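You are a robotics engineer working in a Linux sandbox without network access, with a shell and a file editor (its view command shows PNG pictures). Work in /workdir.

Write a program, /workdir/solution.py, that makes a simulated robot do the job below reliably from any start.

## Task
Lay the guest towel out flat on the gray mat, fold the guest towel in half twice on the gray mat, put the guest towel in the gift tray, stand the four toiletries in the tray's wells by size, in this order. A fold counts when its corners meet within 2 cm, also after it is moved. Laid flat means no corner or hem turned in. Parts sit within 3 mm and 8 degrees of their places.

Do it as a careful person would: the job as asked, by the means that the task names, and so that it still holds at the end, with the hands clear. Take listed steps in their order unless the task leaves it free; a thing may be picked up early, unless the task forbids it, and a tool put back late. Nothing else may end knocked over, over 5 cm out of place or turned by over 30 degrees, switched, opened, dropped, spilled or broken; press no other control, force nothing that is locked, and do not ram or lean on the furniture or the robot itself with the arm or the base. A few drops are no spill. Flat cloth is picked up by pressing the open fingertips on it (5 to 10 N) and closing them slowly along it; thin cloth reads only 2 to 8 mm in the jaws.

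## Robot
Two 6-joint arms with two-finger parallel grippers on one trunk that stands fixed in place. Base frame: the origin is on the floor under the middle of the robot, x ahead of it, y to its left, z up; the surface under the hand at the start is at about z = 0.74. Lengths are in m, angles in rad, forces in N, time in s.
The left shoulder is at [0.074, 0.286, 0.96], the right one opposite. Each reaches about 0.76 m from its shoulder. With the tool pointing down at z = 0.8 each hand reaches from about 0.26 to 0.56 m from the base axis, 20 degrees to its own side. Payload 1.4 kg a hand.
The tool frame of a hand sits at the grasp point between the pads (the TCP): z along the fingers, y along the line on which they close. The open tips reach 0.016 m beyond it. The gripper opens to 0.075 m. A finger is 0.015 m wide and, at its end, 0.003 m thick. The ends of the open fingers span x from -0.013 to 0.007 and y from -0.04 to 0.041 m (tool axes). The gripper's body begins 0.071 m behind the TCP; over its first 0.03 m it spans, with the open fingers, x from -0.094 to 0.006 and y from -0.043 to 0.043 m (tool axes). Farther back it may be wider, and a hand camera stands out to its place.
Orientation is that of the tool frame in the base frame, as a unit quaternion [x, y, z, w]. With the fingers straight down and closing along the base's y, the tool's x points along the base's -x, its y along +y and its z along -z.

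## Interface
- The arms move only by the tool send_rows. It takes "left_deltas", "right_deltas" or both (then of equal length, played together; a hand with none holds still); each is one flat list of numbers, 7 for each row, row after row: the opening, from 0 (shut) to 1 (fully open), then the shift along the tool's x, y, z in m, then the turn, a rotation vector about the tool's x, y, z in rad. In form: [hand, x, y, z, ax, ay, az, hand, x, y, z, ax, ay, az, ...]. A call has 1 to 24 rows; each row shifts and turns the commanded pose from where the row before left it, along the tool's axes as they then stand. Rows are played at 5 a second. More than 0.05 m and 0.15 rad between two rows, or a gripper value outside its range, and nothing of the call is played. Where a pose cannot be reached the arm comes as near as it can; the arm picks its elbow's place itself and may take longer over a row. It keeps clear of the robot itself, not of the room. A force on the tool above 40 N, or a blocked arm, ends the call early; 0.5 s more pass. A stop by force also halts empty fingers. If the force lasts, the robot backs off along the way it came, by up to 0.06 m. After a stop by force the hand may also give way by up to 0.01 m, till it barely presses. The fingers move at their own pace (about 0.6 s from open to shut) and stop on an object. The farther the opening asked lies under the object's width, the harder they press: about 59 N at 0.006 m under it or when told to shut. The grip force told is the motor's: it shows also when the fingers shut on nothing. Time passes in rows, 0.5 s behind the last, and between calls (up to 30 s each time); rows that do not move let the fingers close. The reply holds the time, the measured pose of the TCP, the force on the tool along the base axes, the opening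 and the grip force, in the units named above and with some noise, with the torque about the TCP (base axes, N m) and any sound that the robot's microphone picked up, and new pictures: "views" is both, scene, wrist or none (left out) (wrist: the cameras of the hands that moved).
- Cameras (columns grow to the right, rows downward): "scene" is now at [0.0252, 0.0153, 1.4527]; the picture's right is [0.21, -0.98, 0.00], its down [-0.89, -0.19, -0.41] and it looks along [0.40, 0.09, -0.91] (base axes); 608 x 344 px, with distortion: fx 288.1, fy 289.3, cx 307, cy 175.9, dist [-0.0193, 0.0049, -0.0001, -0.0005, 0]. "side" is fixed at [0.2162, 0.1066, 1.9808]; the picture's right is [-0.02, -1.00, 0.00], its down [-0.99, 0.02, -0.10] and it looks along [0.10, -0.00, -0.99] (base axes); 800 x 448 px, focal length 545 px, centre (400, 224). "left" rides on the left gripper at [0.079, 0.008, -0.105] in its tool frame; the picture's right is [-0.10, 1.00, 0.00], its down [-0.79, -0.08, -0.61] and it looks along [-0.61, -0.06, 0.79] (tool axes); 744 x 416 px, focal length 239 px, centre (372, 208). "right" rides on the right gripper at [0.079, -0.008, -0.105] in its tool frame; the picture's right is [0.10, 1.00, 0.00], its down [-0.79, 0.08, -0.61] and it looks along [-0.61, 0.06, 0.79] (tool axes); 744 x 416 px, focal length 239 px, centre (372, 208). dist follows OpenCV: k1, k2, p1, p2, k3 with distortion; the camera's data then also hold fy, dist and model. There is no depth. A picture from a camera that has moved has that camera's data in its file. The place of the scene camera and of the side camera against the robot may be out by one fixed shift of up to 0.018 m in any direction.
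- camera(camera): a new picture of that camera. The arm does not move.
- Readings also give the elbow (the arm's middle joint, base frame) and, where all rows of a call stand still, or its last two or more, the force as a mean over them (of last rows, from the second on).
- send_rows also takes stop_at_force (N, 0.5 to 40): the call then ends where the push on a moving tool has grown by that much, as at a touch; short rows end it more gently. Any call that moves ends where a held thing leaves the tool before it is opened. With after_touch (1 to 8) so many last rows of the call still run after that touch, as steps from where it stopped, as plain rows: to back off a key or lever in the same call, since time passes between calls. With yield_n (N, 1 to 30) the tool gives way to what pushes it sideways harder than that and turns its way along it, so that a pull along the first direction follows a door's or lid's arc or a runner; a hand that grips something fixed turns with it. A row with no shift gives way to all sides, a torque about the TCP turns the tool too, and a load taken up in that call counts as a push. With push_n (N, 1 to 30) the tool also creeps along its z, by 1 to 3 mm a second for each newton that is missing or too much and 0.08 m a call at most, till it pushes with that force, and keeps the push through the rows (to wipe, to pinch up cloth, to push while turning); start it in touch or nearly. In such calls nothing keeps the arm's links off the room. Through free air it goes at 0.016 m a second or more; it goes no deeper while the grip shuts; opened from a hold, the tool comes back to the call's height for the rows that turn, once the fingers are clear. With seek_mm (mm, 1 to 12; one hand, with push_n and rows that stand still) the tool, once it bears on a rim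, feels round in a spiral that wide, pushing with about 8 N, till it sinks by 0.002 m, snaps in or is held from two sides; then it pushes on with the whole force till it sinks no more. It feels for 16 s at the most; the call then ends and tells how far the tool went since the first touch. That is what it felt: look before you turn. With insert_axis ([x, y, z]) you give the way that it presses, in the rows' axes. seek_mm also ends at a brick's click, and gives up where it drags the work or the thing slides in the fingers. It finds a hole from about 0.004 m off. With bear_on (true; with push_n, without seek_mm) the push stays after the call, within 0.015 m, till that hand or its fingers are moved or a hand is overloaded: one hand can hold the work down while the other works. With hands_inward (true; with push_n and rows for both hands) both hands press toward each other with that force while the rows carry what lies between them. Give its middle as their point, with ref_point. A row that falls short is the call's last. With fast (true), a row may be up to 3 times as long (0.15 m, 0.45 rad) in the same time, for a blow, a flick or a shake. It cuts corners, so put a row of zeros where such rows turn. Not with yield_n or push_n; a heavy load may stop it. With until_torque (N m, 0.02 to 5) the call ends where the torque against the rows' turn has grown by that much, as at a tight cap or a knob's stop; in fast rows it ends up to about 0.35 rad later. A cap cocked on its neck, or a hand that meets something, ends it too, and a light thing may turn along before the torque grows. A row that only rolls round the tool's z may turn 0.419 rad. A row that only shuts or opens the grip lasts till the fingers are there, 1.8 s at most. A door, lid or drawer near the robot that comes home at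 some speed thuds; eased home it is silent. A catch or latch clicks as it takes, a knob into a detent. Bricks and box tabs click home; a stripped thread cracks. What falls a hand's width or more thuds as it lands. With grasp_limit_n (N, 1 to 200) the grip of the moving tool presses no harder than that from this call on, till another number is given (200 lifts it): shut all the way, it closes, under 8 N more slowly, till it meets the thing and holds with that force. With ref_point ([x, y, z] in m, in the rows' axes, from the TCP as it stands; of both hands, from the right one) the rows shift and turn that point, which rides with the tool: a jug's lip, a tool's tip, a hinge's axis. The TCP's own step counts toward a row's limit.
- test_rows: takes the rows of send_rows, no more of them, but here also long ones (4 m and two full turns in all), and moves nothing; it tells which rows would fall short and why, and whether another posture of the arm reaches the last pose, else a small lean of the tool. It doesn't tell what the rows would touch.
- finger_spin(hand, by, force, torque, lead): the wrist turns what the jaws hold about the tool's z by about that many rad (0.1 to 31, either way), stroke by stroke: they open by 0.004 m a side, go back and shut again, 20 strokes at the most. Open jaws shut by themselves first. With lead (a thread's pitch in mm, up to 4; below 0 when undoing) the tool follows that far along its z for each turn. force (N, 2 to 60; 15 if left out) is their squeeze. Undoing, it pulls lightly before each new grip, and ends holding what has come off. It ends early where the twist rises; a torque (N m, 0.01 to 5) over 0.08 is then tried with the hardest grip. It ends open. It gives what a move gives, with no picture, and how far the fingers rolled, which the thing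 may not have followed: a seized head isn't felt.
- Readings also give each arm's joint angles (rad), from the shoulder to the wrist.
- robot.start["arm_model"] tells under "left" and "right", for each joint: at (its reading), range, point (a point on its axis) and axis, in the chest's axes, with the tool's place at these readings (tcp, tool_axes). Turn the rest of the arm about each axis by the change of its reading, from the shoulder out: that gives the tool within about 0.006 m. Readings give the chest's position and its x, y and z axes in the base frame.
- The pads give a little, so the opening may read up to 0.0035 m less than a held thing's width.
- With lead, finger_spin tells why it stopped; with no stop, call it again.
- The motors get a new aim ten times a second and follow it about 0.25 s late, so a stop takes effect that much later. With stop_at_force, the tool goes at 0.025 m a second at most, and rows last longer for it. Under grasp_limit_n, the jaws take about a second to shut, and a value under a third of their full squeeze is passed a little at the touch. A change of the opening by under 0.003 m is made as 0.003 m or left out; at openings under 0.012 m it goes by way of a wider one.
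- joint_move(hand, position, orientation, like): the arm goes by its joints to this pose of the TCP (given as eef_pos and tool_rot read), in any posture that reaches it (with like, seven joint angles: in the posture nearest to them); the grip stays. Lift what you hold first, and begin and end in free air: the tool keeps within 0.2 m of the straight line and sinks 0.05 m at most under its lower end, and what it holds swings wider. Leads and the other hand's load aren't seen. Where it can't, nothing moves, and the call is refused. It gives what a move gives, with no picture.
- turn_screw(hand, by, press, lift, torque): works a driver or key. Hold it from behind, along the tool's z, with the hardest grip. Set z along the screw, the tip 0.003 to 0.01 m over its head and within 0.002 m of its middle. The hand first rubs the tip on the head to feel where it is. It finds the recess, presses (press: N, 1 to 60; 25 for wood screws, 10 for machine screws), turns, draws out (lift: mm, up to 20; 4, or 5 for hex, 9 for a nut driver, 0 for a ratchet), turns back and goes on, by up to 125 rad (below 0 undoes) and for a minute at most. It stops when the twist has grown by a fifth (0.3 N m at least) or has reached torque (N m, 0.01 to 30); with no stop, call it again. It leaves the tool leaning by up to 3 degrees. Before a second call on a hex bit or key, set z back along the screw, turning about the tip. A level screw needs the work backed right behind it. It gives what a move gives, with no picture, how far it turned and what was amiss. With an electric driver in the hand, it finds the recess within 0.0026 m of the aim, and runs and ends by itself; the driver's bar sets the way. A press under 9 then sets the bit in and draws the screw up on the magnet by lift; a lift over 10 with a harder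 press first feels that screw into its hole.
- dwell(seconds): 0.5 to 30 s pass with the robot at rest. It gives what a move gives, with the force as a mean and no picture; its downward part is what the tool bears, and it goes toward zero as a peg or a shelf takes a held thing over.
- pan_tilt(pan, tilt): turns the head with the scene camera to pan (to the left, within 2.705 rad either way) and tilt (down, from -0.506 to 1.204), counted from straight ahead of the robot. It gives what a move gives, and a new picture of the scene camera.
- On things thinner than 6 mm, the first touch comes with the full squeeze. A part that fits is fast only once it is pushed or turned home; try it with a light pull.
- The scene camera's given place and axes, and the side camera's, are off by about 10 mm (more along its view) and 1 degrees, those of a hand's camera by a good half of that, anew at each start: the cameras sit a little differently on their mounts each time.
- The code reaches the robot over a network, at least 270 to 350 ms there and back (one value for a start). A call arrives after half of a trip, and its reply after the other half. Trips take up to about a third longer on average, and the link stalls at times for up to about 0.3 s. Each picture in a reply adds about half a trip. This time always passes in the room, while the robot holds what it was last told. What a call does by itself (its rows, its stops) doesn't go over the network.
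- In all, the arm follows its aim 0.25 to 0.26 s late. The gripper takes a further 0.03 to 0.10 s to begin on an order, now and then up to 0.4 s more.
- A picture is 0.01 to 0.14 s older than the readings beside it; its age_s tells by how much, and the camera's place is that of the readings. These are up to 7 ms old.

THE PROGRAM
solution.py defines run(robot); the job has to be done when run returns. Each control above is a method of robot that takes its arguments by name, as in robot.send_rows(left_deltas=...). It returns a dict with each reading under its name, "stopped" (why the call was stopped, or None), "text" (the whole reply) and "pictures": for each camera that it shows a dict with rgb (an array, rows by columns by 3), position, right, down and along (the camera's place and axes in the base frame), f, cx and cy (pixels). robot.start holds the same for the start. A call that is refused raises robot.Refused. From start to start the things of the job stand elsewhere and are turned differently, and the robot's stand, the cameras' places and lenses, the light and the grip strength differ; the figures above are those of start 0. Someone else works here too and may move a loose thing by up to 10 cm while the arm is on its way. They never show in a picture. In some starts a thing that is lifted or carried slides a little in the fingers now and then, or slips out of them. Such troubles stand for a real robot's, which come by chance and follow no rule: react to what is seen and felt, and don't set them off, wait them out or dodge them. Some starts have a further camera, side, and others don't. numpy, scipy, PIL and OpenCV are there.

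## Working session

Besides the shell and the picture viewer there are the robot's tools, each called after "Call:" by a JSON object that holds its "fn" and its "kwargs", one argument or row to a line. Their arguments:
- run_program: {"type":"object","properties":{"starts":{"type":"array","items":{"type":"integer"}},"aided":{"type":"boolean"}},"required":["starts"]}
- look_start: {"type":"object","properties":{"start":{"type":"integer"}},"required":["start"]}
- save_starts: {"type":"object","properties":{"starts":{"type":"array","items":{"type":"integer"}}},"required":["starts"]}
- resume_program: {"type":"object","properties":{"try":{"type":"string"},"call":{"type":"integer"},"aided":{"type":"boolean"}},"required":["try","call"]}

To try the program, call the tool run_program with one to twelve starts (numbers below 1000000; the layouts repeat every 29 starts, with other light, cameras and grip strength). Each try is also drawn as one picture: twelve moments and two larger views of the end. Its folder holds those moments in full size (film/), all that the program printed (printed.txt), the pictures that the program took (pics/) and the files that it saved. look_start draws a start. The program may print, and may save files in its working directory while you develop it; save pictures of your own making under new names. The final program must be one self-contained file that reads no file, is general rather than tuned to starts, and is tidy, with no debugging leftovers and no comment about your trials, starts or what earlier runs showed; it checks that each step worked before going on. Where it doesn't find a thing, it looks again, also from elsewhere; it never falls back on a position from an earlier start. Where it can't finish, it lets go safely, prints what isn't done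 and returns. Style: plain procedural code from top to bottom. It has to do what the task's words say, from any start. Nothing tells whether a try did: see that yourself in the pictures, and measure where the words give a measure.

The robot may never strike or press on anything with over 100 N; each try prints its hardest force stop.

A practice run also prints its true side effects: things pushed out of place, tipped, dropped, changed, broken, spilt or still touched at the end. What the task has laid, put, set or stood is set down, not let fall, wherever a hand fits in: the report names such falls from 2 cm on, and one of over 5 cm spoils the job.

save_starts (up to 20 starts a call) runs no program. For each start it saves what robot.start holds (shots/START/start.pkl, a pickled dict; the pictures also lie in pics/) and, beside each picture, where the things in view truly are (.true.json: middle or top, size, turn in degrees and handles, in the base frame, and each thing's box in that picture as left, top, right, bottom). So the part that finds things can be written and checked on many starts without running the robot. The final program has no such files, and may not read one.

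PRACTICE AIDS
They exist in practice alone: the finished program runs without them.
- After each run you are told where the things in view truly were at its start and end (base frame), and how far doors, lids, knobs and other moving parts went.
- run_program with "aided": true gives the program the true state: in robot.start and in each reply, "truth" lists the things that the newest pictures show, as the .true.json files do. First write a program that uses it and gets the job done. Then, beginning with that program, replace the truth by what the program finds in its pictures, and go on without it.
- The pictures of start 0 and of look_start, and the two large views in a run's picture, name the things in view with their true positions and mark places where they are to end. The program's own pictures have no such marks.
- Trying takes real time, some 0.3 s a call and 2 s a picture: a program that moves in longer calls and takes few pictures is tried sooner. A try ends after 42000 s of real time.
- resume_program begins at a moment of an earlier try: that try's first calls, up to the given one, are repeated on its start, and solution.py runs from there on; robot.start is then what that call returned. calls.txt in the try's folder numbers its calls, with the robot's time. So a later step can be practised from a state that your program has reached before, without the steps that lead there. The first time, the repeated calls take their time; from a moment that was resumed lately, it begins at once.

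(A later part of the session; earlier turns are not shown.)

```bash
cd /workdir; cat src/l_main.py; sed -n 86,115p <(grep -vE '^  #' runs/036_start4743/log.txt) | cut -c1-260; grep -n -B3 -A14 'handy' runs/036_start4743/log.txt | cut -c1-200 | head -10
```

```text
# ---------------------------------------------------------------- the job

def look_around():
    """Learn how the robot stands, and where mat, tray, board and toiletries are; returns whether the mat and the tray showed."""
    if not any(survey() and state["tray"] is not None for _ in range(3)):
        return False
    note_tray(state["tray"])
    for view in other_views():
        board = find_board(view, state["tray"])
        if board is not None:
            state["solids"]["board"] = board, BOARD_HALF, 0.0, BOARD_TOP
            break
    return True


def folded_outline(size, facing, thick):
    """The folded towel's rim, pose and half size, and whether it is a rectangle of about this size."""
    rim, _ = towel_outline(thick)
    pose, half = packet_pose(rim, facing)
    log("packet", pose, half, round(area(rim) / (4 * half.prod()), 2))
    return rim, pose, half, np.abs(half - size).max() < 0.016 and area(rim) > 3.3 * half.prod()


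def stack_span(stack):
    """How far apart the corners that a look has shown lie; a top layer that isn't smooth may hide more."""
    return np.inf if stack is None or stack[1] < 0.8 else widest(stack[0])


def packet_stack(pose, half):
    return peek_at_stack(from_frame(half, pose), ray(pose[2] + np.array([0, np.pi / 2])), ground(pose[:2]) + 0.018)


def packet_home():
    """The pose at which the left hand opens the folded towel best."""
    place = state["place"]
    return np.append(from_frame([0.085, max(0.29 - place[1], -0.07)], place), place[2] - np.pi / 2)


def push_packet(pose, goal):
    if slide(pose[:2], goal[:2] - pose[:2], wrap(goal[2] - pose[2])):
        state["open"] = goal[2]; state["expect"] = goal


def fold_once(lies):
    """Lay the towel flat and fold it in half. Like the steps that follow, this returns how the towel then lies."""
    take_stock(set())
    state["place"] = work_place()
    rim = lay_flat(lies)
    log("FLAT" if rim is not None else "NOT FLAT")
    return "anyhow" if rim is None else "halved" if first_fold(rim) else "unhandy"


def fold_again():
    """Push the strip to where the left hand folds it best, check its corners, and fold it a second time."""
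    place = state["place"]
    for pushed in (False, True):
        rim, _, _, regular = folded_outline(STRIP_HALF, place[2] - np.pi / 2, 0.008)
        dev_strip()
        near_left, near_right, far_right, far_left = corners = corners_of(rim)
        state["corners"] = far_left
        if not regular:
            return "askew"
        spare = MAT[1] - 0.012 - in_frame(corners, state["mat"])[:, 1].max()
        leftward = np.clip(max(0.2 - far_right[1], 0.06 - room_around(corners).min()), 0, 0.12)
        shift = from_frame([np.clip(-in_frame(near_left, place)[0], -0.04, 0.03), min(leftward, spare)], place) - place[:2]
        if pushed or length(shift) < 0.025:
            break
        slide((near_left + far_left) / 2 + unit(far_right - far_left) * 0.06, shift)
    along = unit(far_right - far_left)
    for near, far, outward in ((near_right, far_right, along), (near_left, far_left, -along)) if spent() < 0.75 else ():
        stack = peek_at_stack(far, np.array([left_of(along), outward]), MAT_TOP + 0.009)
        log("STRIP", round(length(far - near), 4), round(stack_span(stack), 4))
        if length(far - near) > 0.134 or stack is not None and stack_span(stack) > MEET:
            return "askew"
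    state["open"] = heading(along)
    return "folded" if second_fold(rim) else "halved"


def check_fold():
    """See whether the corners meet on the mat; a top layer that falls short is first stroked out."""
    for stroked in (False, True):
        _, pose, half, regular = folded_outline(PACKET_HALF, state["open"], 0.016)
        tw("after stroke" if stroked else "fold2")
        state["corners"] = from_frame(half, pose)
        if not regular:
            return "halved"
        stack = packet_stack(pose, half)
        log("FOLD", round(stack_span(stack), 4), stack)
        if stack_span(stack) < MEET + 0.0005 or spent() > 0.75:
            return "ready"
        if stroked or stack_span(stack) > 0.04 or stack[0][0, 0] > stack[0][:, 0].max() - 0.012:
            break
        stroke("left", from_frame(half - [0.12, 0.028], pose), from_frame(half - [-0.005, 0.028], pose), 0.027)
    return "askew"


def put_in_tray():
    """Carry the folded towel into the tray; where it lies awkwardly for that, it is first pushed and turned on the mat."""
    take_stock(set())
    for pushed in (False, True):
        rim, pose, half, regular = folded_outline(PACKET_HALF, state["open"], 0.016)
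        if not regular:
            return "anyhow"
        if pushed: tw("after slide")
        options = landings(half, tray_poses(half), FLOOR)
        cost, hand, grip, end = plan_carry(pose, half, options)
        log("plan", round(cost, 2), round(options[0][0], 2))
        goal, better = (pose, cost) if pushed or cost < options[0][0] + 0.8 else handy_pose(pose, half, options)
        if better > cost - 0.4:
            break
        push_packet(pose, goal)
    state["expect"] = end["pose"]
    log("carry", hand, grip["side"], grip["turn"], end["turn"], end["cant"], end["slope"], end["pose"])
    if cost > 16 or not take({hand: grip}, rim, 10):
        return "folded"
    return "in the tray" if carry_packet(hand, grip, end) else "anyhow"


def check_in_tray():
    """See whether the towel lies within the tray's compartment with its corners together; if they aren't, take it out again."""
    for pushed in (False, True):
        rim, pose, half, regular = folded_outline(PACKET_HALF, state["open"], 0.016)
        tw("after nudge" if pushed else "after tray")
        if not regular or ground(pose[:2]) < FLOOR:
            return "anyhow"
        local = in_frame(rim, state["tray"]) - COMPARTMENT
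        low, high = np.percentile(local, [2, 98], axis=0)
        log("lies", in_frame(pose, state["expect"]), wrap(pose[2] - state["expect"][2]), low + COMPARTMENT_HALF, COMPARTMENT_HALF - high)
        out = np.maximum(high, -low) > COMPARTMENT_HALF + 0.004
        if pushed or not out.any():
            break
        slide(pose[:2], from_frame(-out.astype(float) * (low + high) / 2, state["tray"]) - state["tray"][:2])
    stack = packet_stack(pose, half)
    log("TRAY", round(stack_span(stack), 4), stack)
    if stack_span(stack) < MEET and state["whole"]:
        return "done"
    if spent() > 0.75:
        return "uneven"
    goals = [packet_home() + change for change in ([0, 0, 0], [0.04, 0, -np.pi / 2], [0.04, -0.06, -np.pi / 2])]
    goals = [goal for goal in goals if room_around(goal[:2]) > 0.11] or goals[:1]
    cost, hand, grip, end = plan_carry(pose, half, landings(half, goals, MAT_TOP))
    state["expect"] = end["pose"]
    state["corners"] = from_frame(half, end["pose"])
    state["whole"] = False
    log("carry", hand, grip["side"], grip["turn"], end["turn"], end["cant"], end["slope"], end["pose"])
    if cost < 16 and not take({hand: grip}, rim, 10):
        return "in the tray"
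    return "askew" if cost < 16 and carry_packet(hand, grip, end) else "anyhow"


def fold_towel():
    """Work the towel from step to step, going back where one hasn't worked; returns how it lies in the end."""
    steps = {"halved": fold_again, "folded": check_fold, "ready": put_in_tray, "in the tray": check_in_tray}
    lies, passed = "heaped", []
    while lies not in ("done", "uneven") and spent() < 1:
        if lies in steps and passed.count(lies) < 3:
            passed.append(lies)
            lies = steps[lies]()
        else:
            lies, passed = fold_once("askew" if lies in steps else lies), []
        log("STATE", lies)
        let_go()
    return lies


def do_job():
    """Do the steps in their order; returns what isn't done."""
    if not look_around():
        return "the mat or the tray wasn't found, so nothing is done"
    state["berth"] = 0.015
    lies = fold_towel()
    if lies not in ("done", "uneven"):
        return "the towel isn't folded and in the tray, and the toiletries aren't in their wells"
    state["berth"], state["solids"]["towel"] = 0.0, None
    note_tray(state["tray"])
    undone = [f"the {name} isn't in its well" for name in stand_toiletries()]
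    return ", ".join(["the folded towel's corners don't meet"] * (lies == "uneven") + undone)


def run(robot):
    begin(robot)
    try:
        undone = do_job()
    except (robot.Refused, LookupError) as trouble:
        undone = f"the job was given up ({trouble})"
    let_go()
    park(HANDS)
    print("Not done: " + undone if undone else "Done.")
[229] STATE folded
[232] packet [ 0.3297  0.2755 -1.5708] [0.095 0.07 ] 0.96
[232] fold2 TOWEL [[0.392, 0.198, 0.761], [0.388, 0.185, 0.754], [0.39, 0.192, 0.749], [0.392, 0.192, 0.743]] open 0.26 top 0.779 edges [0.015 0.009 0.006 0.019] diag [0.014 0.014]
[236] peek TOWEL [[0.392, 0.198, 0.761], [0.388, 0.185, 0.754], [0.39, 0.192, 0.749], [0.392, 0.192, 0.743]] open 0.26 top 0.779 edges [0.015 0.009 0.006 0.019] diag [0.014 0.014]
[236] stack ([[0.3949, 0.1953], [0.3902, 0.1825], [0.3902, 0.1825]], 0.96) [[6.123233995736766e-17, -1.0], [1.0, 0.0]] 0.76
[236] FOLD 0.0137 (array([[-0.0148, -0.0047],
       [-0.002 , -0.0095],
       [-0.002 , -0.0095]]), np.float64(0.9646017699115044))
[236] STATE ready
[239] stock [ 0.4905 -0.1038  3.1695] [('pot', 'off [ 1.7 -5.2 -1. ] tilt 0/0'), ('tube', 'off [-4.7 -0.5  0. ] tilt 0/0'), ('balm', 'off [ 5.1 -5.  -0.5] tilt 0/0'), ('vial', 'off [ 1.4 -5.3  0. ] tilt 0/0')]
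[239] packet [ 0.3297  0.2755 -1.5708] [0.095 0.07 ] 0.96
[239] landings [(26.26, 'left', 1, 0.75, 1.65), (1.54, 'left', -1, 0.75, 1.65), (1.4, 'right', 1, 0.75, 4.79), (23.72, 'right', -1, 0.3, 1.65)]
[239] plan 13.85 1.4
[239] handy (np.float64(1.9093903674444608), array([ 0.3653,  0.2667, -3.6155]))
[239] slide left 0.27 [0.3297 0.2755] [ 0.0357 -0.0089] -2.044675057354878 [0.9227 0.     0.    ] [-1.122  0.     0.   ]
[249] pressed 0.00876150167230283
[259] packet [ 0.364   0.2705 -3.5159] [0.0945 0.0691] 0.93
[259] after slide TOWEL [[0.265, 0.245, 0.761], [0.254, 0.253, 0.753], [0.26, 0.247, 0.749], [0.259, 0.246, 0.743]] open 0.27 top 0.778 edges [0.016 0.009 0.006 0.019] diag [0.013 0.013]
[259] landings [(26.24, 'left', 1, 0.75, 1.65), (1.54, 'left', -1, 0.75, 1.65), (1.4, 'right', 1, 0.75, 4.79), (23.78, 'right', -1, 0.3, 1.65)]
[259] plan 1.68 1.4
[259] carry left -1 [1.1965 0.     0.    ] [0.0773 0.     0.    ] 0.75 0.45 [ 0.5378 -0.1108  1.6481]
[263] drift left [0.0025 0.001 ] [1.1965 0.     0.    ] [0.3194 0.2514]
[274] down left [ 0.0012 -0.0006 -0.0004] [ 1.1925 -0.1882  0.0008] [-0.8, 1.7, 8.5]
[278] STATE folded
[302] packet [ 0.1897  0.0738 -3.1416] [0.014  0.0313] 0.7
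[302] fold2 TOWEL [[0.017, 0.515, 0.007], [-0.024, 0.677, 0.008], [0.335, 0.751, 0.003], [0.354, 0.505, 0.003]] open 0.81 top 0.037 edges [0.167 0.367 0.247 0.337] diag [0.396 0.415]
[302] STATE halved
[322] packet [ 0.1867  0.0827 -1.5708] [0.0322 0.015 ] 0.73
[322] fold1 TOWEL [[0.017, 0.515, 0.007], [-0.024, 0.677, 0.008], [0.335, 0.751, 0.003], [0.354, 0.505, 0.003]] open 0.81 top 0.037 edges [0.167 0.367 0.247 0.337] diag [0.396 0.415]
[322] STATE askew
194-[239] packet [ 0.3297  0.2755 -1.5708] [0.095 0.07 ] 0.96
195-[239] landings [(26.26, 'left', 1, 0.75, 1.65), (1.54, 'left', -1, 0.75, 1.65), (1.4, 'right', 1, 0.75, 4.79), (23.72, 'right', -1, 0.3, 1.65)]
196-[239] plan 13.85 1.4
197:[239] handy (np.float64(1.9093903674444608), array([ 0.3653,  0.2667, -3.6155]))
198-[239] slide left 0.27 [0.3297 0.2755] [ 0.0357 -0.0089] -2.044675057354878 [0.9227 0.     0.    ] [-1.122  0.     0.   ]
199-  #99 t=244.7 real=838 send_rows {'left_deltas': 11, 'fast': True} l [0.3278, 0.275, 0.8088] F[-0.3, 0.6, 2.9] w0.075 g0.1   []
200-  #100 t=246.1 real=840 send_rows {'left_deltas': 3} l [0.3274, 0.2762, 0.7848] F[-0.5, -0.8, 3.1] w0.075 g0.0   []
201-  #101 t=249.4 real=861 send_rows {'push_n': 6.5, 'left_deltas': 12} l [0.3274, 0.2764, 0.7679] F[0.1, -0.3, 9.4] w0.075 g0.1   []
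202-[249] pressed 0.00876150167230283
203-  #102 t=254.1 real=902 send_rows {'push_n': 6.5, 'left_deltas': 19} l [0.3586, 0.2724, 0.7682] F[-0.5, 0.5, 10.4] w0.0749 g0.2   []
```

```bash
cd /workdir; cat src/h_cloth.py
```

```text
# ---------------------------------------------------------------- gripping cloth

DEPTH, INSET, LAYER = 0.026, 0.02, 0.0036
DICE = np.random.default_rng(0)
TURNS = np.stack(np.meshgrid(np.linspace(-1, 1, 9), np.arange(-18, 19) * 0.05, [0, 0.2, 0.45]), -1).reshape(-1, 3)


def clamp(edge_at, inward, side, depth=DEPTH, layers=1, play=0.3, floor=MAT_TOP):
    """A grip on an edge: one fingertip pins the cloth, on this side of the yaw, and the other scoops the edge up."""
    rise = LAYER * layers
    return dict(spot=edge_at + inward * depth, inward=inward, side=side, depth=depth, layers=layers, rise=rise, floor=floor,
                yaw=heading(inward) - side * np.pi / 2, tilt=0.0, play=play, kind="clamp", jaw=min(depth + 0.01 + 0.6 * rise, JAW))


def landing(edge_at, inward, side, depth=DEPTH, layers=1, floor=MAT_TOP, play=0.3):
    """A grip as it sets its edge down: only the pinning fingertip touches."""
    return {**clamp(edge_at, inward, side, depth, layers, play, floor), "kind": "landing"}


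def nip(outer, inward, side, jaw, floor):
    """A grip on all four layers from above: both fingertips draw them up into a ridge."""
    return {**clamp(outer, inward, side, jaw / 2, 4, 0.1, floor), "kind": "nip", "jaw": jaw}


def clamp_pose(grip, jaw, yaw, tilt, lean):
    """The fingertips' middle and the hand's angles when a grip has closed to this opening."""
    jaw = jaw * (grip["kind"] != "nip")
    cant = {"clamp": np.arcsin(grip["rise"] / max(jaw, 0.008 + 1.1 * grip["rise"])), "landing": -0.12, "nip": 0.0}[grip["kind"]] - lean
    place = grip["spot"] - grip["side"] * left_of(ray(yaw)) * jaw * np.cos(cant)[..., None] / 2
    height = grip["floor"] + grip["rise"] - jaw * np.sin(cant) / 2 + 0.005 * np.abs(np.sin(tilt))
    return at(place, height), np.stack([yaw, grip["side"] * cant, tilt], -1)


def clamp_step(grip, jaw, shift, rows=1):
    tip, angles = clamp_pose(grip, max(jaw, 0.004 + grip["rise"]), *grip["turn"])
    return tip_step(tip + shift, grip_axes(angles), jaw, rows)


def fit_turn(hand, grip):
    """Choose the yaw, tilt and lean that reach and room allow for a grip; returns their cost."""
    def lack_of(turns):
        lack = 0.0
        for jaw in (grip["jaw"], 0.004 + grip["rise"]):
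            tip, angles = clamp_pose(grip, jaw, *turns.T)
            axes = grip_axes(angles)
            pressed = tip - axes[..., 2] * TIP - UP * 0.006
            lack = lack + shortfall(hand, tip, axes, jaw) + np.maximum(0.5 - reach_margin(hand, pressed, axes) / 0.09, 0)
        return lack
    allowed = ((TURNS[:, 2] == 0) | (grip["kind"] == "landing")) & (np.abs(TURNS[:, 1]) < (0.31 if grip["layers"] > 2 else 1))
    changes = TURNS[allowed] * [grip["play"], 1, 1] - [0, grip["tilt"], 0]
    options = changes + [grip["yaw"], grip["tilt"], 0]
    grip["turn"], cost = cheapest(options, length(changes * [2, 1, 0.8]), lack_of)
    return cost


def holding(hand, least=0.0008):
    return state["jaw"][hand] == 0 and grip_width(hand) > least


def press(hand, force, rows, highest):
    """Let the fingertips sink till they bear on what is under them, which is hardly higher than this."""
    down = {"insert_axis": (-state["aim"][hand][1][2]).tolist()} if abs(aimed_angles(hand)[2]) > 0.15 else {}
    for _ in range(3):
        move({hand: [step(rows=rows)]}, push_n=force, **down)
        if fingertip(hand)[2] < highest:
            break
    for _ in range(4):
        if state["reply"][hand + "_ft_force"][2] < 5:
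            move({hand: [step(state["aim"][hand][0] - UP * 0.003), step(rows=2)]})


def lift_off(hand):
    move({hand: [step(state["aim"][hand][0] + UP * 0.02, rows=2), air_step(hand, aimed_tip(hand) + UP * 0.07, aimed_angles(hand), rows=2)]})


def slide(spot, shift, spin=0.0):
    """Press on the cloth with the open fingertips and push it along, turning it about them; returns whether they got there."""
    options, level = [], ground(spot) + 0.004
    for hand in HANDS:
        wish = np.array([(bearing(hand, spot) + bearing(hand, spot + shift) - spin) / 2, 0.0, 0.0])
        angles, cost = eased(hand, at(spot, level), wish, JAW)
        last, more = eased(hand, at(spot + shift, level), angles + [spin, 0, 0], JAW)
        options.append((cost + more + 3 * (abs(angles[1]) + abs(last[1])) + length(spot - arm_base(hand)), hand, angles, last))
    cost, hand, angles, last = min(options, key=lambda option: option[0])
    log("slide", hand, round(cost, 2), spot, shift, spin, angles, last)
    park([other for other in HANDS if other != hand])
    if cost > 16 or not travel({hand: (at(spot, level + 0.055), angles)}, JAW):
        return False
    move({hand: [tip_step(at(spot, level + 0.03), grip_axes(angles), rows=3)]})
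    press(hand, 6.5, 12, level + 0.018)
    log("pressed", fingertip(hand)[2] - level)
    there = move({hand: [tip_step(aimed_tip(hand) + at(shift, 0.0), grip_axes(last)), step(rows=2)]}, 0.012, push_n=6.5)
    lift_off(hand)
    return there


def take(grips, rim, squeeze=200):
    """Grip the cloth where it lies as the rim tells, scooping deeper with each try; returns whether the hands hold it."""
    park([h for h in HANDS if h not in grips and not holding(h)])
    for least in (0.0022, 0.0016, 0.0012):
        if max(fit_turn(h, grip) for h, grip in grips.items()) > 14:
            return False
        poses = {h: clamp_pose(grip, grip["jaw"], *grip["turn"]) for h, grip in grips.items()}
        if not travel({h: (tip + UP * 0.06, angles) for h, (tip, angles) in poses.items()}, JAW, "wrist"):
            return False
        shifts, over, closing = {}, {}, {}
        for hand, grip in grips.items():
            stack = grip["floor"] + grip["rise"] - ground(grip["spot"])
            shifts[hand] = drift(seen(hand), rim, grip["spot"], 0.06 + 4 * stack, grip["floor"] + grip["rise"])
            log("drift", hand, shifts[hand], grip["turn"], grip["spot"])
            if shifts[hand] is None or fit_turn(hand, {**grip, "spot": grip["spot"] + shifts[hand]}) > 16:
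                return False
            over[hand] = clamp_step(grip, grip["jaw"], at(shifts[hand], 0.007 + 0.65 * stack), 3)
        if not move({h: [leg] for h, leg in over.items()}):
            return False
        settle({h: leg[:2] for h, leg in over.items()}, 0.002, 2)
        for hand, grip in grips.items():
            level = grip["floor"] + grip["rise"]
            press(hand, 6.5, 8 + int((level - ground(grip["spot"])) / 0.004), level + 0.02)
            tip, angles = poses[hand]
            log("down", hand, fingertip(hand) - tip - at(shifts[hand], 0.0), grip_angles(measured(hand)[1]), state["reply"][hand + "_ft_force"])
            ease = 0.001 - 0.002 * ramp(length(tip[:2] - arm_base(hand)), 0.22, 0.32) + 0.0015 * (state["reply"][hand + "_ft_force"][2] > 18)
            sunk = aimed_tip(hand) - tip + at(-0.008 * ray(angles[0]) * np.sin(angles[2]), ease)
            closing[hand] = [clamp_step(grip, jaw, sunk) for jaw in np.arange(grip["jaw"], 0.0085 + grip["rise"], -0.004)]
            closing[hand] += [clamp_step(grip, 0.0, sunk + UP * 0.0003 * k) for k in range(4)]
        if grip["kind"] == "nip":
            move({hand: [step(jaw=0.026, rows=8)]}, push_n=8.0, grasp_limit_n=200)
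            move({hand: [step(jaw=0.0, rows=3), step(rows=3)]}, views=DEV_VIEWS, grasp_limit_n=squeeze)
        else:
            for part, limit in ((slice(-4), 200), (slice(-4, None), squeeze)):
                move({h: legs[part] for h, legs in closing.items()}, grasp_limit_n=limit)
                if grip["layers"] > 2 and "force" in (state["reply"]["stopped"] or ""):
                    return False
        for hand, grip in grips.items():
            if state["jaw"][hand] > 0 or state["reply"][hand + "_finger_force"] < min(25, 0.6 * squeeze):
                move({hand: [step(jaw=0.0), step(rows=2)]})
                log("squeeze", state["reply"][hand + "_finger_force"])
            log("closed", hand, fingertip(hand) - clamp_pose(grip, 0.004 + grip["rise"], *grip["turn"])[0] - at(shifts[hand], 0.0), grip_width(hand), state["reply"][hand + "_ft_force"])
            if holding(hand, least):
                grip["spot"] = grip["spot"] + shifts[hand]
            else:
                move({hand: [step(jaw=grip["jaw"], rows=4)]})
                grip["rise"] += 0.0018
        grips = {h: grip for h, grip in grips.items() if not holding(h)}
        if not grips:
            return True
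    return False


def carry(tracks, speed=0.035, views=None):
    """Lead gripping hands along their tracks (fingertip place and wished angles); returns whether they still hold."""
    paths, before = {h: [] for h in tracks}, {h: (aimed_tip(h), aimed_angles(h)) for h in tracks}
    for stops in zip(*tracks.values()):
        after = {h: (tip, unwound(h, tip, wish)) for h, (tip, wish) in zip(tracks, stops)}
        count = 1 + int(max(length(after[h][0] - before[h][0]) for h in tracks) / (2.01 * speed + 0.02))
        for hand in tracks:
            paths[hand] += [air_step(hand, *(a + (b - a) * k / count for a, b in zip(before[hand], after[hand])))
                            for k in range(1, count + 1)]
        before = after
    return move(paths, speed, views) and all(holding(h) for h in tracks)


def hover(grip, back, height, cant):
    """A track's stop over a grip's place, so far toward the cloth's body, with the fingers leaning that way."""
    yaw, tilt, lean = grip["turn"]
    return at(grip["spot"] + grip["inward"] * back, grip["floor"] + height), (yaw, grip["side"] * (cant - 1.5 * lean), tilt)


def laying(grip, hang, drag):
    """The track that brushes hanging cloth down, so that it lies flat behind its edge when that has come to a grip's place."""
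    stops = [(hang + drag + 0.01, hang + 0.04, 0.15), (hang + drag - 0.025, hang, 0.25),
             (hang + drag - 0.08, hang - 0.045, 0.3), (0.025, 0.028 + grip["rise"], 0.3)]
    return [hover(grip, *stop) for stop in stops]


def steady_tilt(hand, grip, track_of):
    """Give a grip the tilt that also serves the track that goes with it; returns what the two cost."""
    fit_turn(hand, grip)
    grip["tilt"] = grip["turn"][1]
    for tip, (yaw, cant, _) in track_of(grip):
        grip["tilt"] = eased(hand, tip, (yaw, cant, grip["tilt"]), 0.008)[0][2]
    cost = fit_turn(hand, grip)
    return cost + 0.5 * abs(grip["turn"][1]) + max(eased(hand, tip, wish, 0.008)[1] for tip, wish in track_of(grip))


def poise(grips, height=0.012):
    """Bring the held edges to rest so high over their places, in the posture in which they are set down."""
    over = {h: clamp_step(grip, 0.0, UP * height, 2) for h, grip in grips.items()}
    move({h: [leg] for h, leg in over.items()})
    settle({h: leg[:2] for h, leg in over.items()})


def set_down(grips, height=0.012, brush=0.0):
    """From their poise: pin the held edges, let them unroll, brush over them so far, and lift the hands off."""
    paths = {}
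    for hand, grip in grips.items():
        (aim_p, aim_R), (p, R, _, _) = state["aim"][hand], clamp_step(grip, 0.0, UP * height)
        log("set", hand, measured(hand)[0] - p, grip["spot"], grip["turn"])
        off, twist = aim_p - p + UP * (0.001 * max(state["reply"][hand + "_ft_force"][2] - 18, 0) - 0.002), aim_R @ R.T
        legs = [clamp_step(grip, 0.0, off, 4)]
        legs += [clamp_step(grip, jaw, off) for jaw in np.linspace(0.008 + grip["rise"], grip["jaw"], 8)]
        legs += [clamp_step(grip, grip["jaw"], off + UP * z, 2) for z in (0.0, 0.024)]
        tip, angles = clamp_pose(grip, grip["jaw"], *grip["turn"])
        tip = tip + off - at(grip["inward"] * brush, 0.0)
        paths[hand] = [step(p, twist @ R, jaw, rows) for p, R, jaw, rows in legs]
        paths[hand] += [air_step(hand, tip + UP * z, angles, grip["jaw"], rows)
                        for z, rows in ((0.024, 1 + int(brush / 0.01)), (0.04, 2), (0.07, 2))]
    move(paths)


def way_out(end, slope):
    """How far fingers that rise at a slope have to go back till the edge that they held has slid off."""
    return (end["depth"] + 0.028) / np.hypot(1, slope)


def slip_out(hand, end, drop, slope, widen):
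    """Lower the slanted fingers so far, raise the upper one, and draw them out from under the edge that they hold."""
    p, R = state["aim"][hand]
    log("slip", fingertip(hand) - at(end["spot"], end["floor"]), grip_angles(measured(hand)[1]), grip_width(hand))
    jaw = max(grip_width(hand) + widen, 0.028)
    loose = p - UP * drop + R[:, 1] * np.sign(R[2, 1]) * (jaw - grip_width(hand)) / 2
    move({hand: [step(p - UP * drop, rows=3), step(loose, jaw=jaw, rows=3), step(rows=2)]}, views=DEV_VIEWS)
    tw("opened")
    p = loose + at(-end["inward"], slope) * way_out(end, slope)
    move({hand: [step(p, rows=9), air_step(hand, p + R[:, 2] * TIP + UP * 0.05, aimed_angles(hand) * [1, 0.5, 1], jaw + 0.02, 3)]})


def stroke(hand, start, end, height):
    """Draw the trailing fingertips from one place to another, just above the cloth, which pushes humps out of it."""
    lying = landing(end, unit(start - end), 1 if np.cos(heading(end - start) + np.pi / 2 - bearing(hand, end)) > 0 else -1, 0.0)
    lying["turn"] = np.array([lying["yaw"], 0.0, 0.0])
    run = length(start - end)
    if travel({hand: hover(lying, run, height + 0.035, 0.3)}, 0.008):
        over = air_step(hand, *hover(lying, run, height + 0.008, 0.3), rows=3)
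        move({hand: [over]})
        settle({hand: over[:2]})
        move({hand: [air_step(hand, *hover(lying, back, height, 0.3), rows=2) for back in np.linspace(run, 0, 5)]})
        log("stroked", fingertip(hand)[2] - MAT_TOP)
        move({hand: [air_step(hand, *hover(lying, 0.0, height + 0.05, 0.15))]})


def open_hands(hands):
    for hand in hands:
        if state["jaw"][hand] < 0.025:
            move({hand: [air_step(hand, aimed_tip(hand) + UP * z, aimed_angles(hand), 0.04, 3) for z in (0.0, 0.06)]})


def let_go():
    """Trail whatever cloth the hands hold down onto the mat, and open them."""
    held = [h for h in HANDS if holding(h) and aimed_tip(h)[2] > 0.82]
    open_hands([h for h in HANDS if h not in held])
    if held:
        park([h for h in HANDS if h not in held])
        first = {"left": 0.15 if len(held) > 1 else -0.03, "right": -0.15 if len(held) > 1 else -0.08}
        carry({h: [(at(from_frame(stop, state["place"]), z), aimed_angles(h) * [1, 0, 0])
                   for stop, z in (([0.14, first[h]], 0.95), ([0.02, SIDE[h] * 0.15], 0.77))] for h in held})
        open_hands(held)


# ---------------------------------------------------------------- laying the towel flat

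def room_around(points):
    """How far these places on the mat are from all that stands on it."""
    return np.min([box_distance(in_frame(points, pose), half) - rounding for pose, half, rounding, _ in state["solids"].values()], 0)


def work_place():
    """Where the flat towel lies best for both hands: the middle of its near hem, and the heading across it."""
    mat, options = state["mat"], []
    near, edges = max(0.014 - MAT[0], 0.255 - mat[0]), box_points([0, -LONG / 2, 0], [SHORT, LONG / 2, 0], (9, 9, 1))[:, :2]
< truncated lines 272-390 >
...back"] @ unit(chord)))
                doubt += sum(4 * max(2.1 - c["angle"], 0) for c in found if 0 < run(a, c) < run(a, b))
                bulge = ((a["at"] - np.roll(rim, -a["index"], 0)[:int(run(a, b) / 0.002)]) @ left_of(unit(chord))).max()
                pairs.append((doubt + 25 * max(bulge - 0.05, 0), a, b))
    return pairs


def diagonals(rim, shown, corner):
    """Like hem_pairs, for the ends of a towel that has been trailed out by a corner. Spread by these, it shows its other corners."""
    ends = sorted(tips(rim, shown), key=lambda tip: length(tip["at"] - corner))
    if len(ends) < 2 or length(ends[0]["at"] - corner) > 0.07 or length(ends[0]["at"] - ends[-1]["at"]) < 0.345:
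        return []
    return [(-0.4 * ramp(length(a["at"] - b["at"]), 0.36, 0.41), a, b) for a, b in ((ends[0], ends[-1]), (ends[-1], ends[0]))]


def upper_hem(rim, shown):
    """Like hem_pairs, for a towel that lies folded on a diagonal: the long hem of its upper layer, which crosses the lower one."""
    ends = sorted(tips(rim, shown), key=lambda tip: tip["at"][1])
    if len(ends) < 3 or length(ends[-1]["at"] - ends[0]["at"]) < 0.385 or area(rim) > 0.68 * LONG * SHORT:
        return []
    right, left, options = ends[0], ends[-1], [(0.017, [])]
    for tip in ends[1:-1]:
        if (right["at"] - tip["at"]) @ left_of(unit(left["at"] - right["at"])) > 0.1:
            for beside, end, pair in ((left, right, (-1.0, right, tip)), (right, left, (-1.0, tip, left))):
                if 0.19 < length(tip["at"] - beside["at"]) < 0.3 < length(tip["at"] - end["at"]) < 0.41:
                    options.append((line_strength(state["view"], rim, tip["at"], end["at"]) + 0.005 * (end is left), [pair]))
    log("upper", [(round(float(s), 3), true_pair(p[0][1]["at"], p[0][2]["at"])) for s, p in options[1:]])
    return max(options, key=lambda option: option[0])[1]


def awaited_hem(rim, shown, ends):
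    """Like hem_pairs, for a hem whose ends have been pushed to about these places."""
    near = [[tip for tip in tips(rim, shown) if length(tip["at"] - end) < 0.055] for end in ends]
    return [(-1.0, *(min(found, key=lambda tip: tip["angle"]) for found in near))] if near and all(near) else []


def lean_apart(grips):
    """Lean hands that work close together away from each other."""
    for hand, other in (HANDS, HANDS[::-1]):
        across = grips[other]["spot"] - grips[hand]["spot"]
        grips[hand]["tilt"] = np.sign(across @ ray(grips[hand]["yaw"])) * np.clip((0.25 - length(across)) / 0.16, 0, 0.4)


def hem_grips(rim, a, b, near, inset, tucked):
    """Grips for both hands on the hem between two tips.

    What a straight hem lacks in length may be tucked in at one hand's end; that hand grips past the tuck, so that it falls open."""
    straight, tuck, grips = bow(rim, a["at"], b["at"]) < 0.025, LONG - length(a["at"] - b["at"]), {}
    for hand, tip in (("right", b if near else a), ("left", a if near else b)):
        past = straight and hand == tucked and 0.03 < tuck < 0.085
        wide = straight and tuck < (0.03 if tucked else 0.04) and (tip["angle"] < 1.62 or hand == "right")
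        grips[hand] = corner_clamp(tip, tip is a, -1 if near else 1, min(tuck + 0.022, 0.085) if past else inset if wide else INSET)
        grips[hand]["tuck"] = tuck * past
    if any(grip["tuck"] for grip in grips.values()):
        lean_apart(grips)
    return grips


def could_grip(hand, grip, shift):
    spot = grip["spot"] + shift
    return 0.19 < length(spot - arm_base(hand)) < 0.66 and fit_turn(hand, {**grip, "spot": spot}) < 5


def shift_for(rim, grips):
    """A push that brings both grips within the hands' reach and room, or None: where, how far, and where the corners then lie.

    It is made on the towel's leading side, so that the rest follows."""
    spots, depth = depths(rim)
    for shift in np.array([[0, 5], [0, -5], [-5, 0], [4, 0], [-4, 6], [-4, -6], [4, 6], [0, 10], [0, -10], [-9, 0], [-7, 9], [-7, -9]]) / 100:
        if room_around(rim + shift).min() > min(room_around(rim).min(), 0.03) - 0.002 and (rim + shift)[:, 0].min() > 0.2:
            if all(could_grip(h, grip, 0.8 * shift) for h, grip in grips.items()):
                lead, aside = in_frame(spots, np.append(rim.mean(0), heading(shift))).T
                fit = lead - 0.5 * np.abs(aside) + 4 * np.minimum(depth, 0.035) + 2 * np.minimum(room_around(spots + shift), 0.06)
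                fit -= 2 * np.maximum(0.27 - spots[:, 0] - min(shift[0], 0), 0)
                return spots[fit.argmax()], shift, {h: grip["corner"] + 0.8 * shift for h, grip in grips.items()}
    return None


def pull_for(rim, grips):
    """Like shift_for, for a far corner beyond the right hand's reach: it alone is pushed, and the cloth before it buckles."""
    grip, other = grips["right"], grips["left"]
    hem = unit(grip["corner"] - other["corner"])
    shifts = plan_grid(0.025, (-0.15, -0.1), (-0.04, 0.01)).reshape(-1, 2)
    places = grip["corner"] + shifts
    free = (room_around(places) > 0.045) & (places[:, 0] > rim[:, 0].min() + 0.09)
    for shift in shifts[free][np.argsort(length(shifts[free] * [1, 1.3]))]:
        drawn = hem * max(shift @ hem, 0)
        if could_grip("right", grip, 0.85 * shift) and could_grip("left", other, drawn):
            return grip["corner"] - 0.05 * hem - 0.028 * left_of(hem), shift, {"right": grip["corner"] + shift, "left": other["corner"] + drawn}
    return None


def long_hem(rim, pairs, far_doubt, inset, tucked, may_push):
    """Grips for both hands on the least doubtful pair of tips, or None, and the push that the towel needs for them, or None.

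    A far doubt below zero doubts near hems. The right hand reaches a far corner more easily by its other hem."""
    pairs = [(doubt + max(far_doubt * np.sign(b["at"][1] - a["at"][1]), 0), a, b) for doubt, a, b in pairs]
    best = np.inf, None, None
    for doubt, a, b in sorted((pair for pair in pairs if pair[0] < max(1.5, far_doubt - 0.5)), key=lambda pair: pair[0])[:4]:
        run = unit(b["at"] - a["at"])[1]
        for near, other_hem in [(run < 0, False)] + [(run >= 0, False)] * int(abs(run) < 0.45) + [(False, True)] * int(run > 0.45):
            price = doubt + 0.45 * other_hem
            if price >= best[0]:
                continue
            grips = hem_grips(rim, a, b, near, inset, None if other_hem else tucked)
            if other_hem:
                grips["right"] = {**corner_clamp(a, False, 1), "tuck": 0.0}
            cost = sum(fit_turn(h, grip) for h, grip in grips.items())
            log("pair", true_pair(a["at"], b["at"]), other_hem, round(doubt, 2), round(cost, 2), length(a["at"] - b["at"]), [g["inset"] for g in grips.values()], a["angle"], b["angle"])
            if cost < 11.2:
                best = price, grips, None
            elif may_push and price + 0.4 < best[0]:
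                push = shift_for(rim, grips) or not near and pull_for(rim, grips)
                best = (price + 0.4, grips, push) if push else best
    return best[1:]


def take_anew(hand, grips):
    """Find a corner that has shifted in the hand's own picture, and grip it there."""
    grip = grips[hand]
    if not travel({hand: (at(grip["spot"], 0.82), grip["turn"] * [1, 0, 0] + [0, 0, grip["turn"][1]])}, JAW, "wrist"):
        return False
    rim, shown = outline(seen(hand), grip["corner"], 0.11, 0.002)
    near = [] if rim is None else [tip for tip in tips(rim, shown) if length(tip["at"] - grip["corner"]) < 0.06]
    log("anew", hand, len(near))
    if near:
        grip.update(corner_clamp(min(near, key=lambda tip: tip["angle"]), grip["onward"], grip["side"], grip["inset"]), tilt=grip["tilt"])
    return bool(near) and take({hand: grip}, rim)


def take_both(grips, rim):
    """Grip a hem with both hands; where its ends lie close, the left one first draws its end out of the right one's way."""
    def taken(hands):
        return take({h: grips[h] for h in hands}, rim) or all(holding(h) or take_anew(h, grips) for h in hands)
    apart = grips["left"]["spot"] - grips["right"]["spot"]
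    if length(apart) > 0.25 or any(grip["tuck"] for grip in grips.values()):
        return taken(HANDS)
    if not taken(["left"]):
        return False
    tip, angles = aimed_tip("left"), aimed_angles("left") * [1, 0, 1]
    aside = np.maximum(tip[:2] + unit(unit(apart) + [0, 1]) * (0.27 - length(apart)), [min(tip[0], state["place"][0]), -1])
    return carry({"left": [(tip + UP * 0.025, angles), (at(aside, 0.79), angles)]}, 0.03) and taken(["right"])


def spread(held):
    """With a long hem in both hands: hang the towel, draw the hem taut, and lay the towel down toward the robot."""
    place, hang, lifts = state["place"], SHORT - DEPTH, {}
    sideways = {h: SIDE[h] * (LONG / 2 - grip["inset"] - grip["tuck"] - 0.001) for h, grip in held.items()}
    for hand, grip in held.items():
        start, first = aimed_tip(hand), aimed_angles(hand) * [1, 0, 1]
        top, wish = from_frame([0.1, sideways[hand] - SIDE[hand] * 0.018], place), np.array([place[2] + np.pi / 2, 0, first[2]])
        lifts[hand] = [(at(start[:2] + (top - start[:2]) * run - grip["inward"] * back, max(MAT_TOP + z, start[2])), first + (wish - first) * run)
                       for run, back, z in ((0.0, 0.01, 0.025), (0.4, 0.035, 0.07), (0.8, 0.02, 0.18), (1, 0.0, 0.29), (1, 0.0, 0.29))]
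    if not carry(lifts, 0.035, DEV_SCENE):
        return False
    sideways = {h: sideways[h] - SIDE[h] * 0.018 for h in HANDS}
    for stage in range(7):
        if stage:
            sideways = {h: sideways[h] + (SIDE[h] * 0.009 if stage < 3 else 0.018 * (h == "left")) for h in HANDS}
            move({h: [air_step(h, at(from_frame([0.1, sideways[h]], place), lift[-1][0][2]), lift[-1][1], rows=2), step()]
                  for h, lift in lifts.items()})
        lacking = sideways["left"] - sideways["right"] - length(fingertip("left") - fingertip("right"))
        log("stretch", stage, lacking)
        if lacking > (0.014 if stage < 2 else 0.008) or not all(holding(h) for h in HANDS):
            sideways = {h: sideways[h] - SIDE[h] * max(lacking / 2 - 0.003, 0) for h in HANDS}
            break
    tw("hung1")
    grips = {h: landing(from_frame([0.0, sideways[h]], place), ray(place[2]), -1) for h in HANDS}
    lean_apart(grips)
    for drag in (0.05, 0.035, 0.02, 0.005):
        costs = [steady_tilt(h, grip, lambda grip: laying(grip, hang, drag)) for h, grip in grips.items()]
        if max(costs) < 10:
            break
    log("spread", lacking, drag, costs, [g["turn"] for g in grips.values()])
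    tracks = {h: laying(grip, hang, drag) for h, grip in grips.items()}
    if not carry({h: track[:1] * 4 + track[1:] for h, track in tracks.items()}, 0.028):
        return False
    poise(grips)
    set_down(grips)
    return True


def lay_flat(lies):
    """Open the towel out until it lies flat at the work place; returns its rim, or None.

    It lies "heaped" as at the start, "askew" after a fold that hasn't worked, "unhandy" for the first fold, or "anyhow"."""
    best, spreads, stalled, swings, pushes, misses, corner, awaited = 0.0, 0, 0, 0, 0, 0, None, []
    for attempt in range(45):
        rim, shown = towel_outline()
        tw("look")
        uneven, opened, middle = unevenness(rim, shown, np.array([SHORT, LONG])), area(rim) / (LONG * SHORT), rim.mean(0)
        astray = np.abs(in_frame(middle, state["place"]) - [SHORT / 2, 0]).max()
        log("uneven", uneven, opened, lies, spreads, stalled, round(astray, 3))
        on_mat = box_distance(in_frame(rim, state["mat"]), MAT).max() < 0.002
        if uneven.max() < 1 and astray < 0.04 and on_mat and (attempt or lies != "unhandy"):
            return rim
        if spent() > 1:
            break
        if misses > 2 or (room_around(rim) < -0.005).mean() > 0.35:
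            fetch(rim)
            let_go()
            lies, misses, corner = "anyhow", 0, None
            continue
        if lies == "heaped" and not attempt:
            anchor = anchor_for(middle)[:2]
            crowded = max(0.3 - length(anchor - middle), 0) + max(0.055 - room_around(anchor), 0)
            if crowded > 0.02:
                slide(middle, ray(state["place"][2] + np.pi / 2) * min(crowded + 0.01, 0.09))
                continue
        if opened > best + 0.03:
            best, stalled = opened, 0
        if spreads:
            far_doubt = -0.8 if stalled % 2 or opened < 0.66 and not stalled else 0.5
        else:
            far_doubt = 3.0 if lies == "heaped" and swings == 1 else 0.3
        pairs = hem_pairs(rim, shown, corner)
        if corner is not None and (lies != "heaped" or swings > 1):
            pairs = [(doubt + 20 * max(0.3 - length(a["at"] - b["at"]), 0), a, b) for doubt, a, b in pairs] + diagonals(rim, shown, corner)
        sure = awaited_hem(rim, shown, awaited) or (upper_hem(rim, shown) if spreads and stalled < 3 else [])
        promising = sure or opened > (0.31 if swings or lies == "anyhow" else 0.68) and stalled < 1 + 3 * ramp(best, 0.5, 0.9)
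        tucked = (None, "right", "right", "left", "right", "left")[min(spreads, 4 + spreads % 2)]
        grips, push = long_hem(rim, sure or pairs, far_doubt, 0.045 + 0.02 * (stalled > 1), tucked, pushes < 2) if promising else (None, None)
        if push:
            spot, shift, ends = push
            log("push", spot, shift)
            slide(spot, shift)
            awaited = [ends[h] for h in (HANDS if grips["left"]["onward"] else HANDS[::-1])]
            pushes, corner = pushes + 1, None if corner is None else corner + shift
            continue
        if grips:
            done = take_both(grips, rim) and spread(grips)
            best = 0.0 if done and corner is not None else best
            spreads, stalled, corner = spreads + done, stalled + 1, None if done or stalled else corner
            if not done and holding("left") and not holding("right") and aimed_tip("left")[2] > 0.82:
                log("LOST")
                open_hands(["right"])
                park(["right"])
                corner = swing(grips["left"], middle, False)
                best, spreads, swings = 0.0, 0, swings + 1
        else:
            if lies == "askew" and not swings:
                grip = free_corner(rim, shown, state["corners"], 14, 0.7 * misses)
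            elif sure:
                grip = free_corner(rim, shown, max((tip["at"] for tip in sure[0][1:]), key=lambda place: place[0]), 14, 0.7 * misses)
            else:
                grip = free_corner(rim, shown, middle if corner is None else corner, -8, 0.7 * (attempt > 1))
            corner = swing(grip, middle, lies == "heaped" and not swings) if grip and take({"left": grip}, rim) else None
            done = corner is not None
            best, spreads, swings = 0.0, 0, swings + done
        pushes, awaited, misses = 0, [], 0 if done else misses + 1
        if not done: log("MISS")
        let_go()
    return None
```

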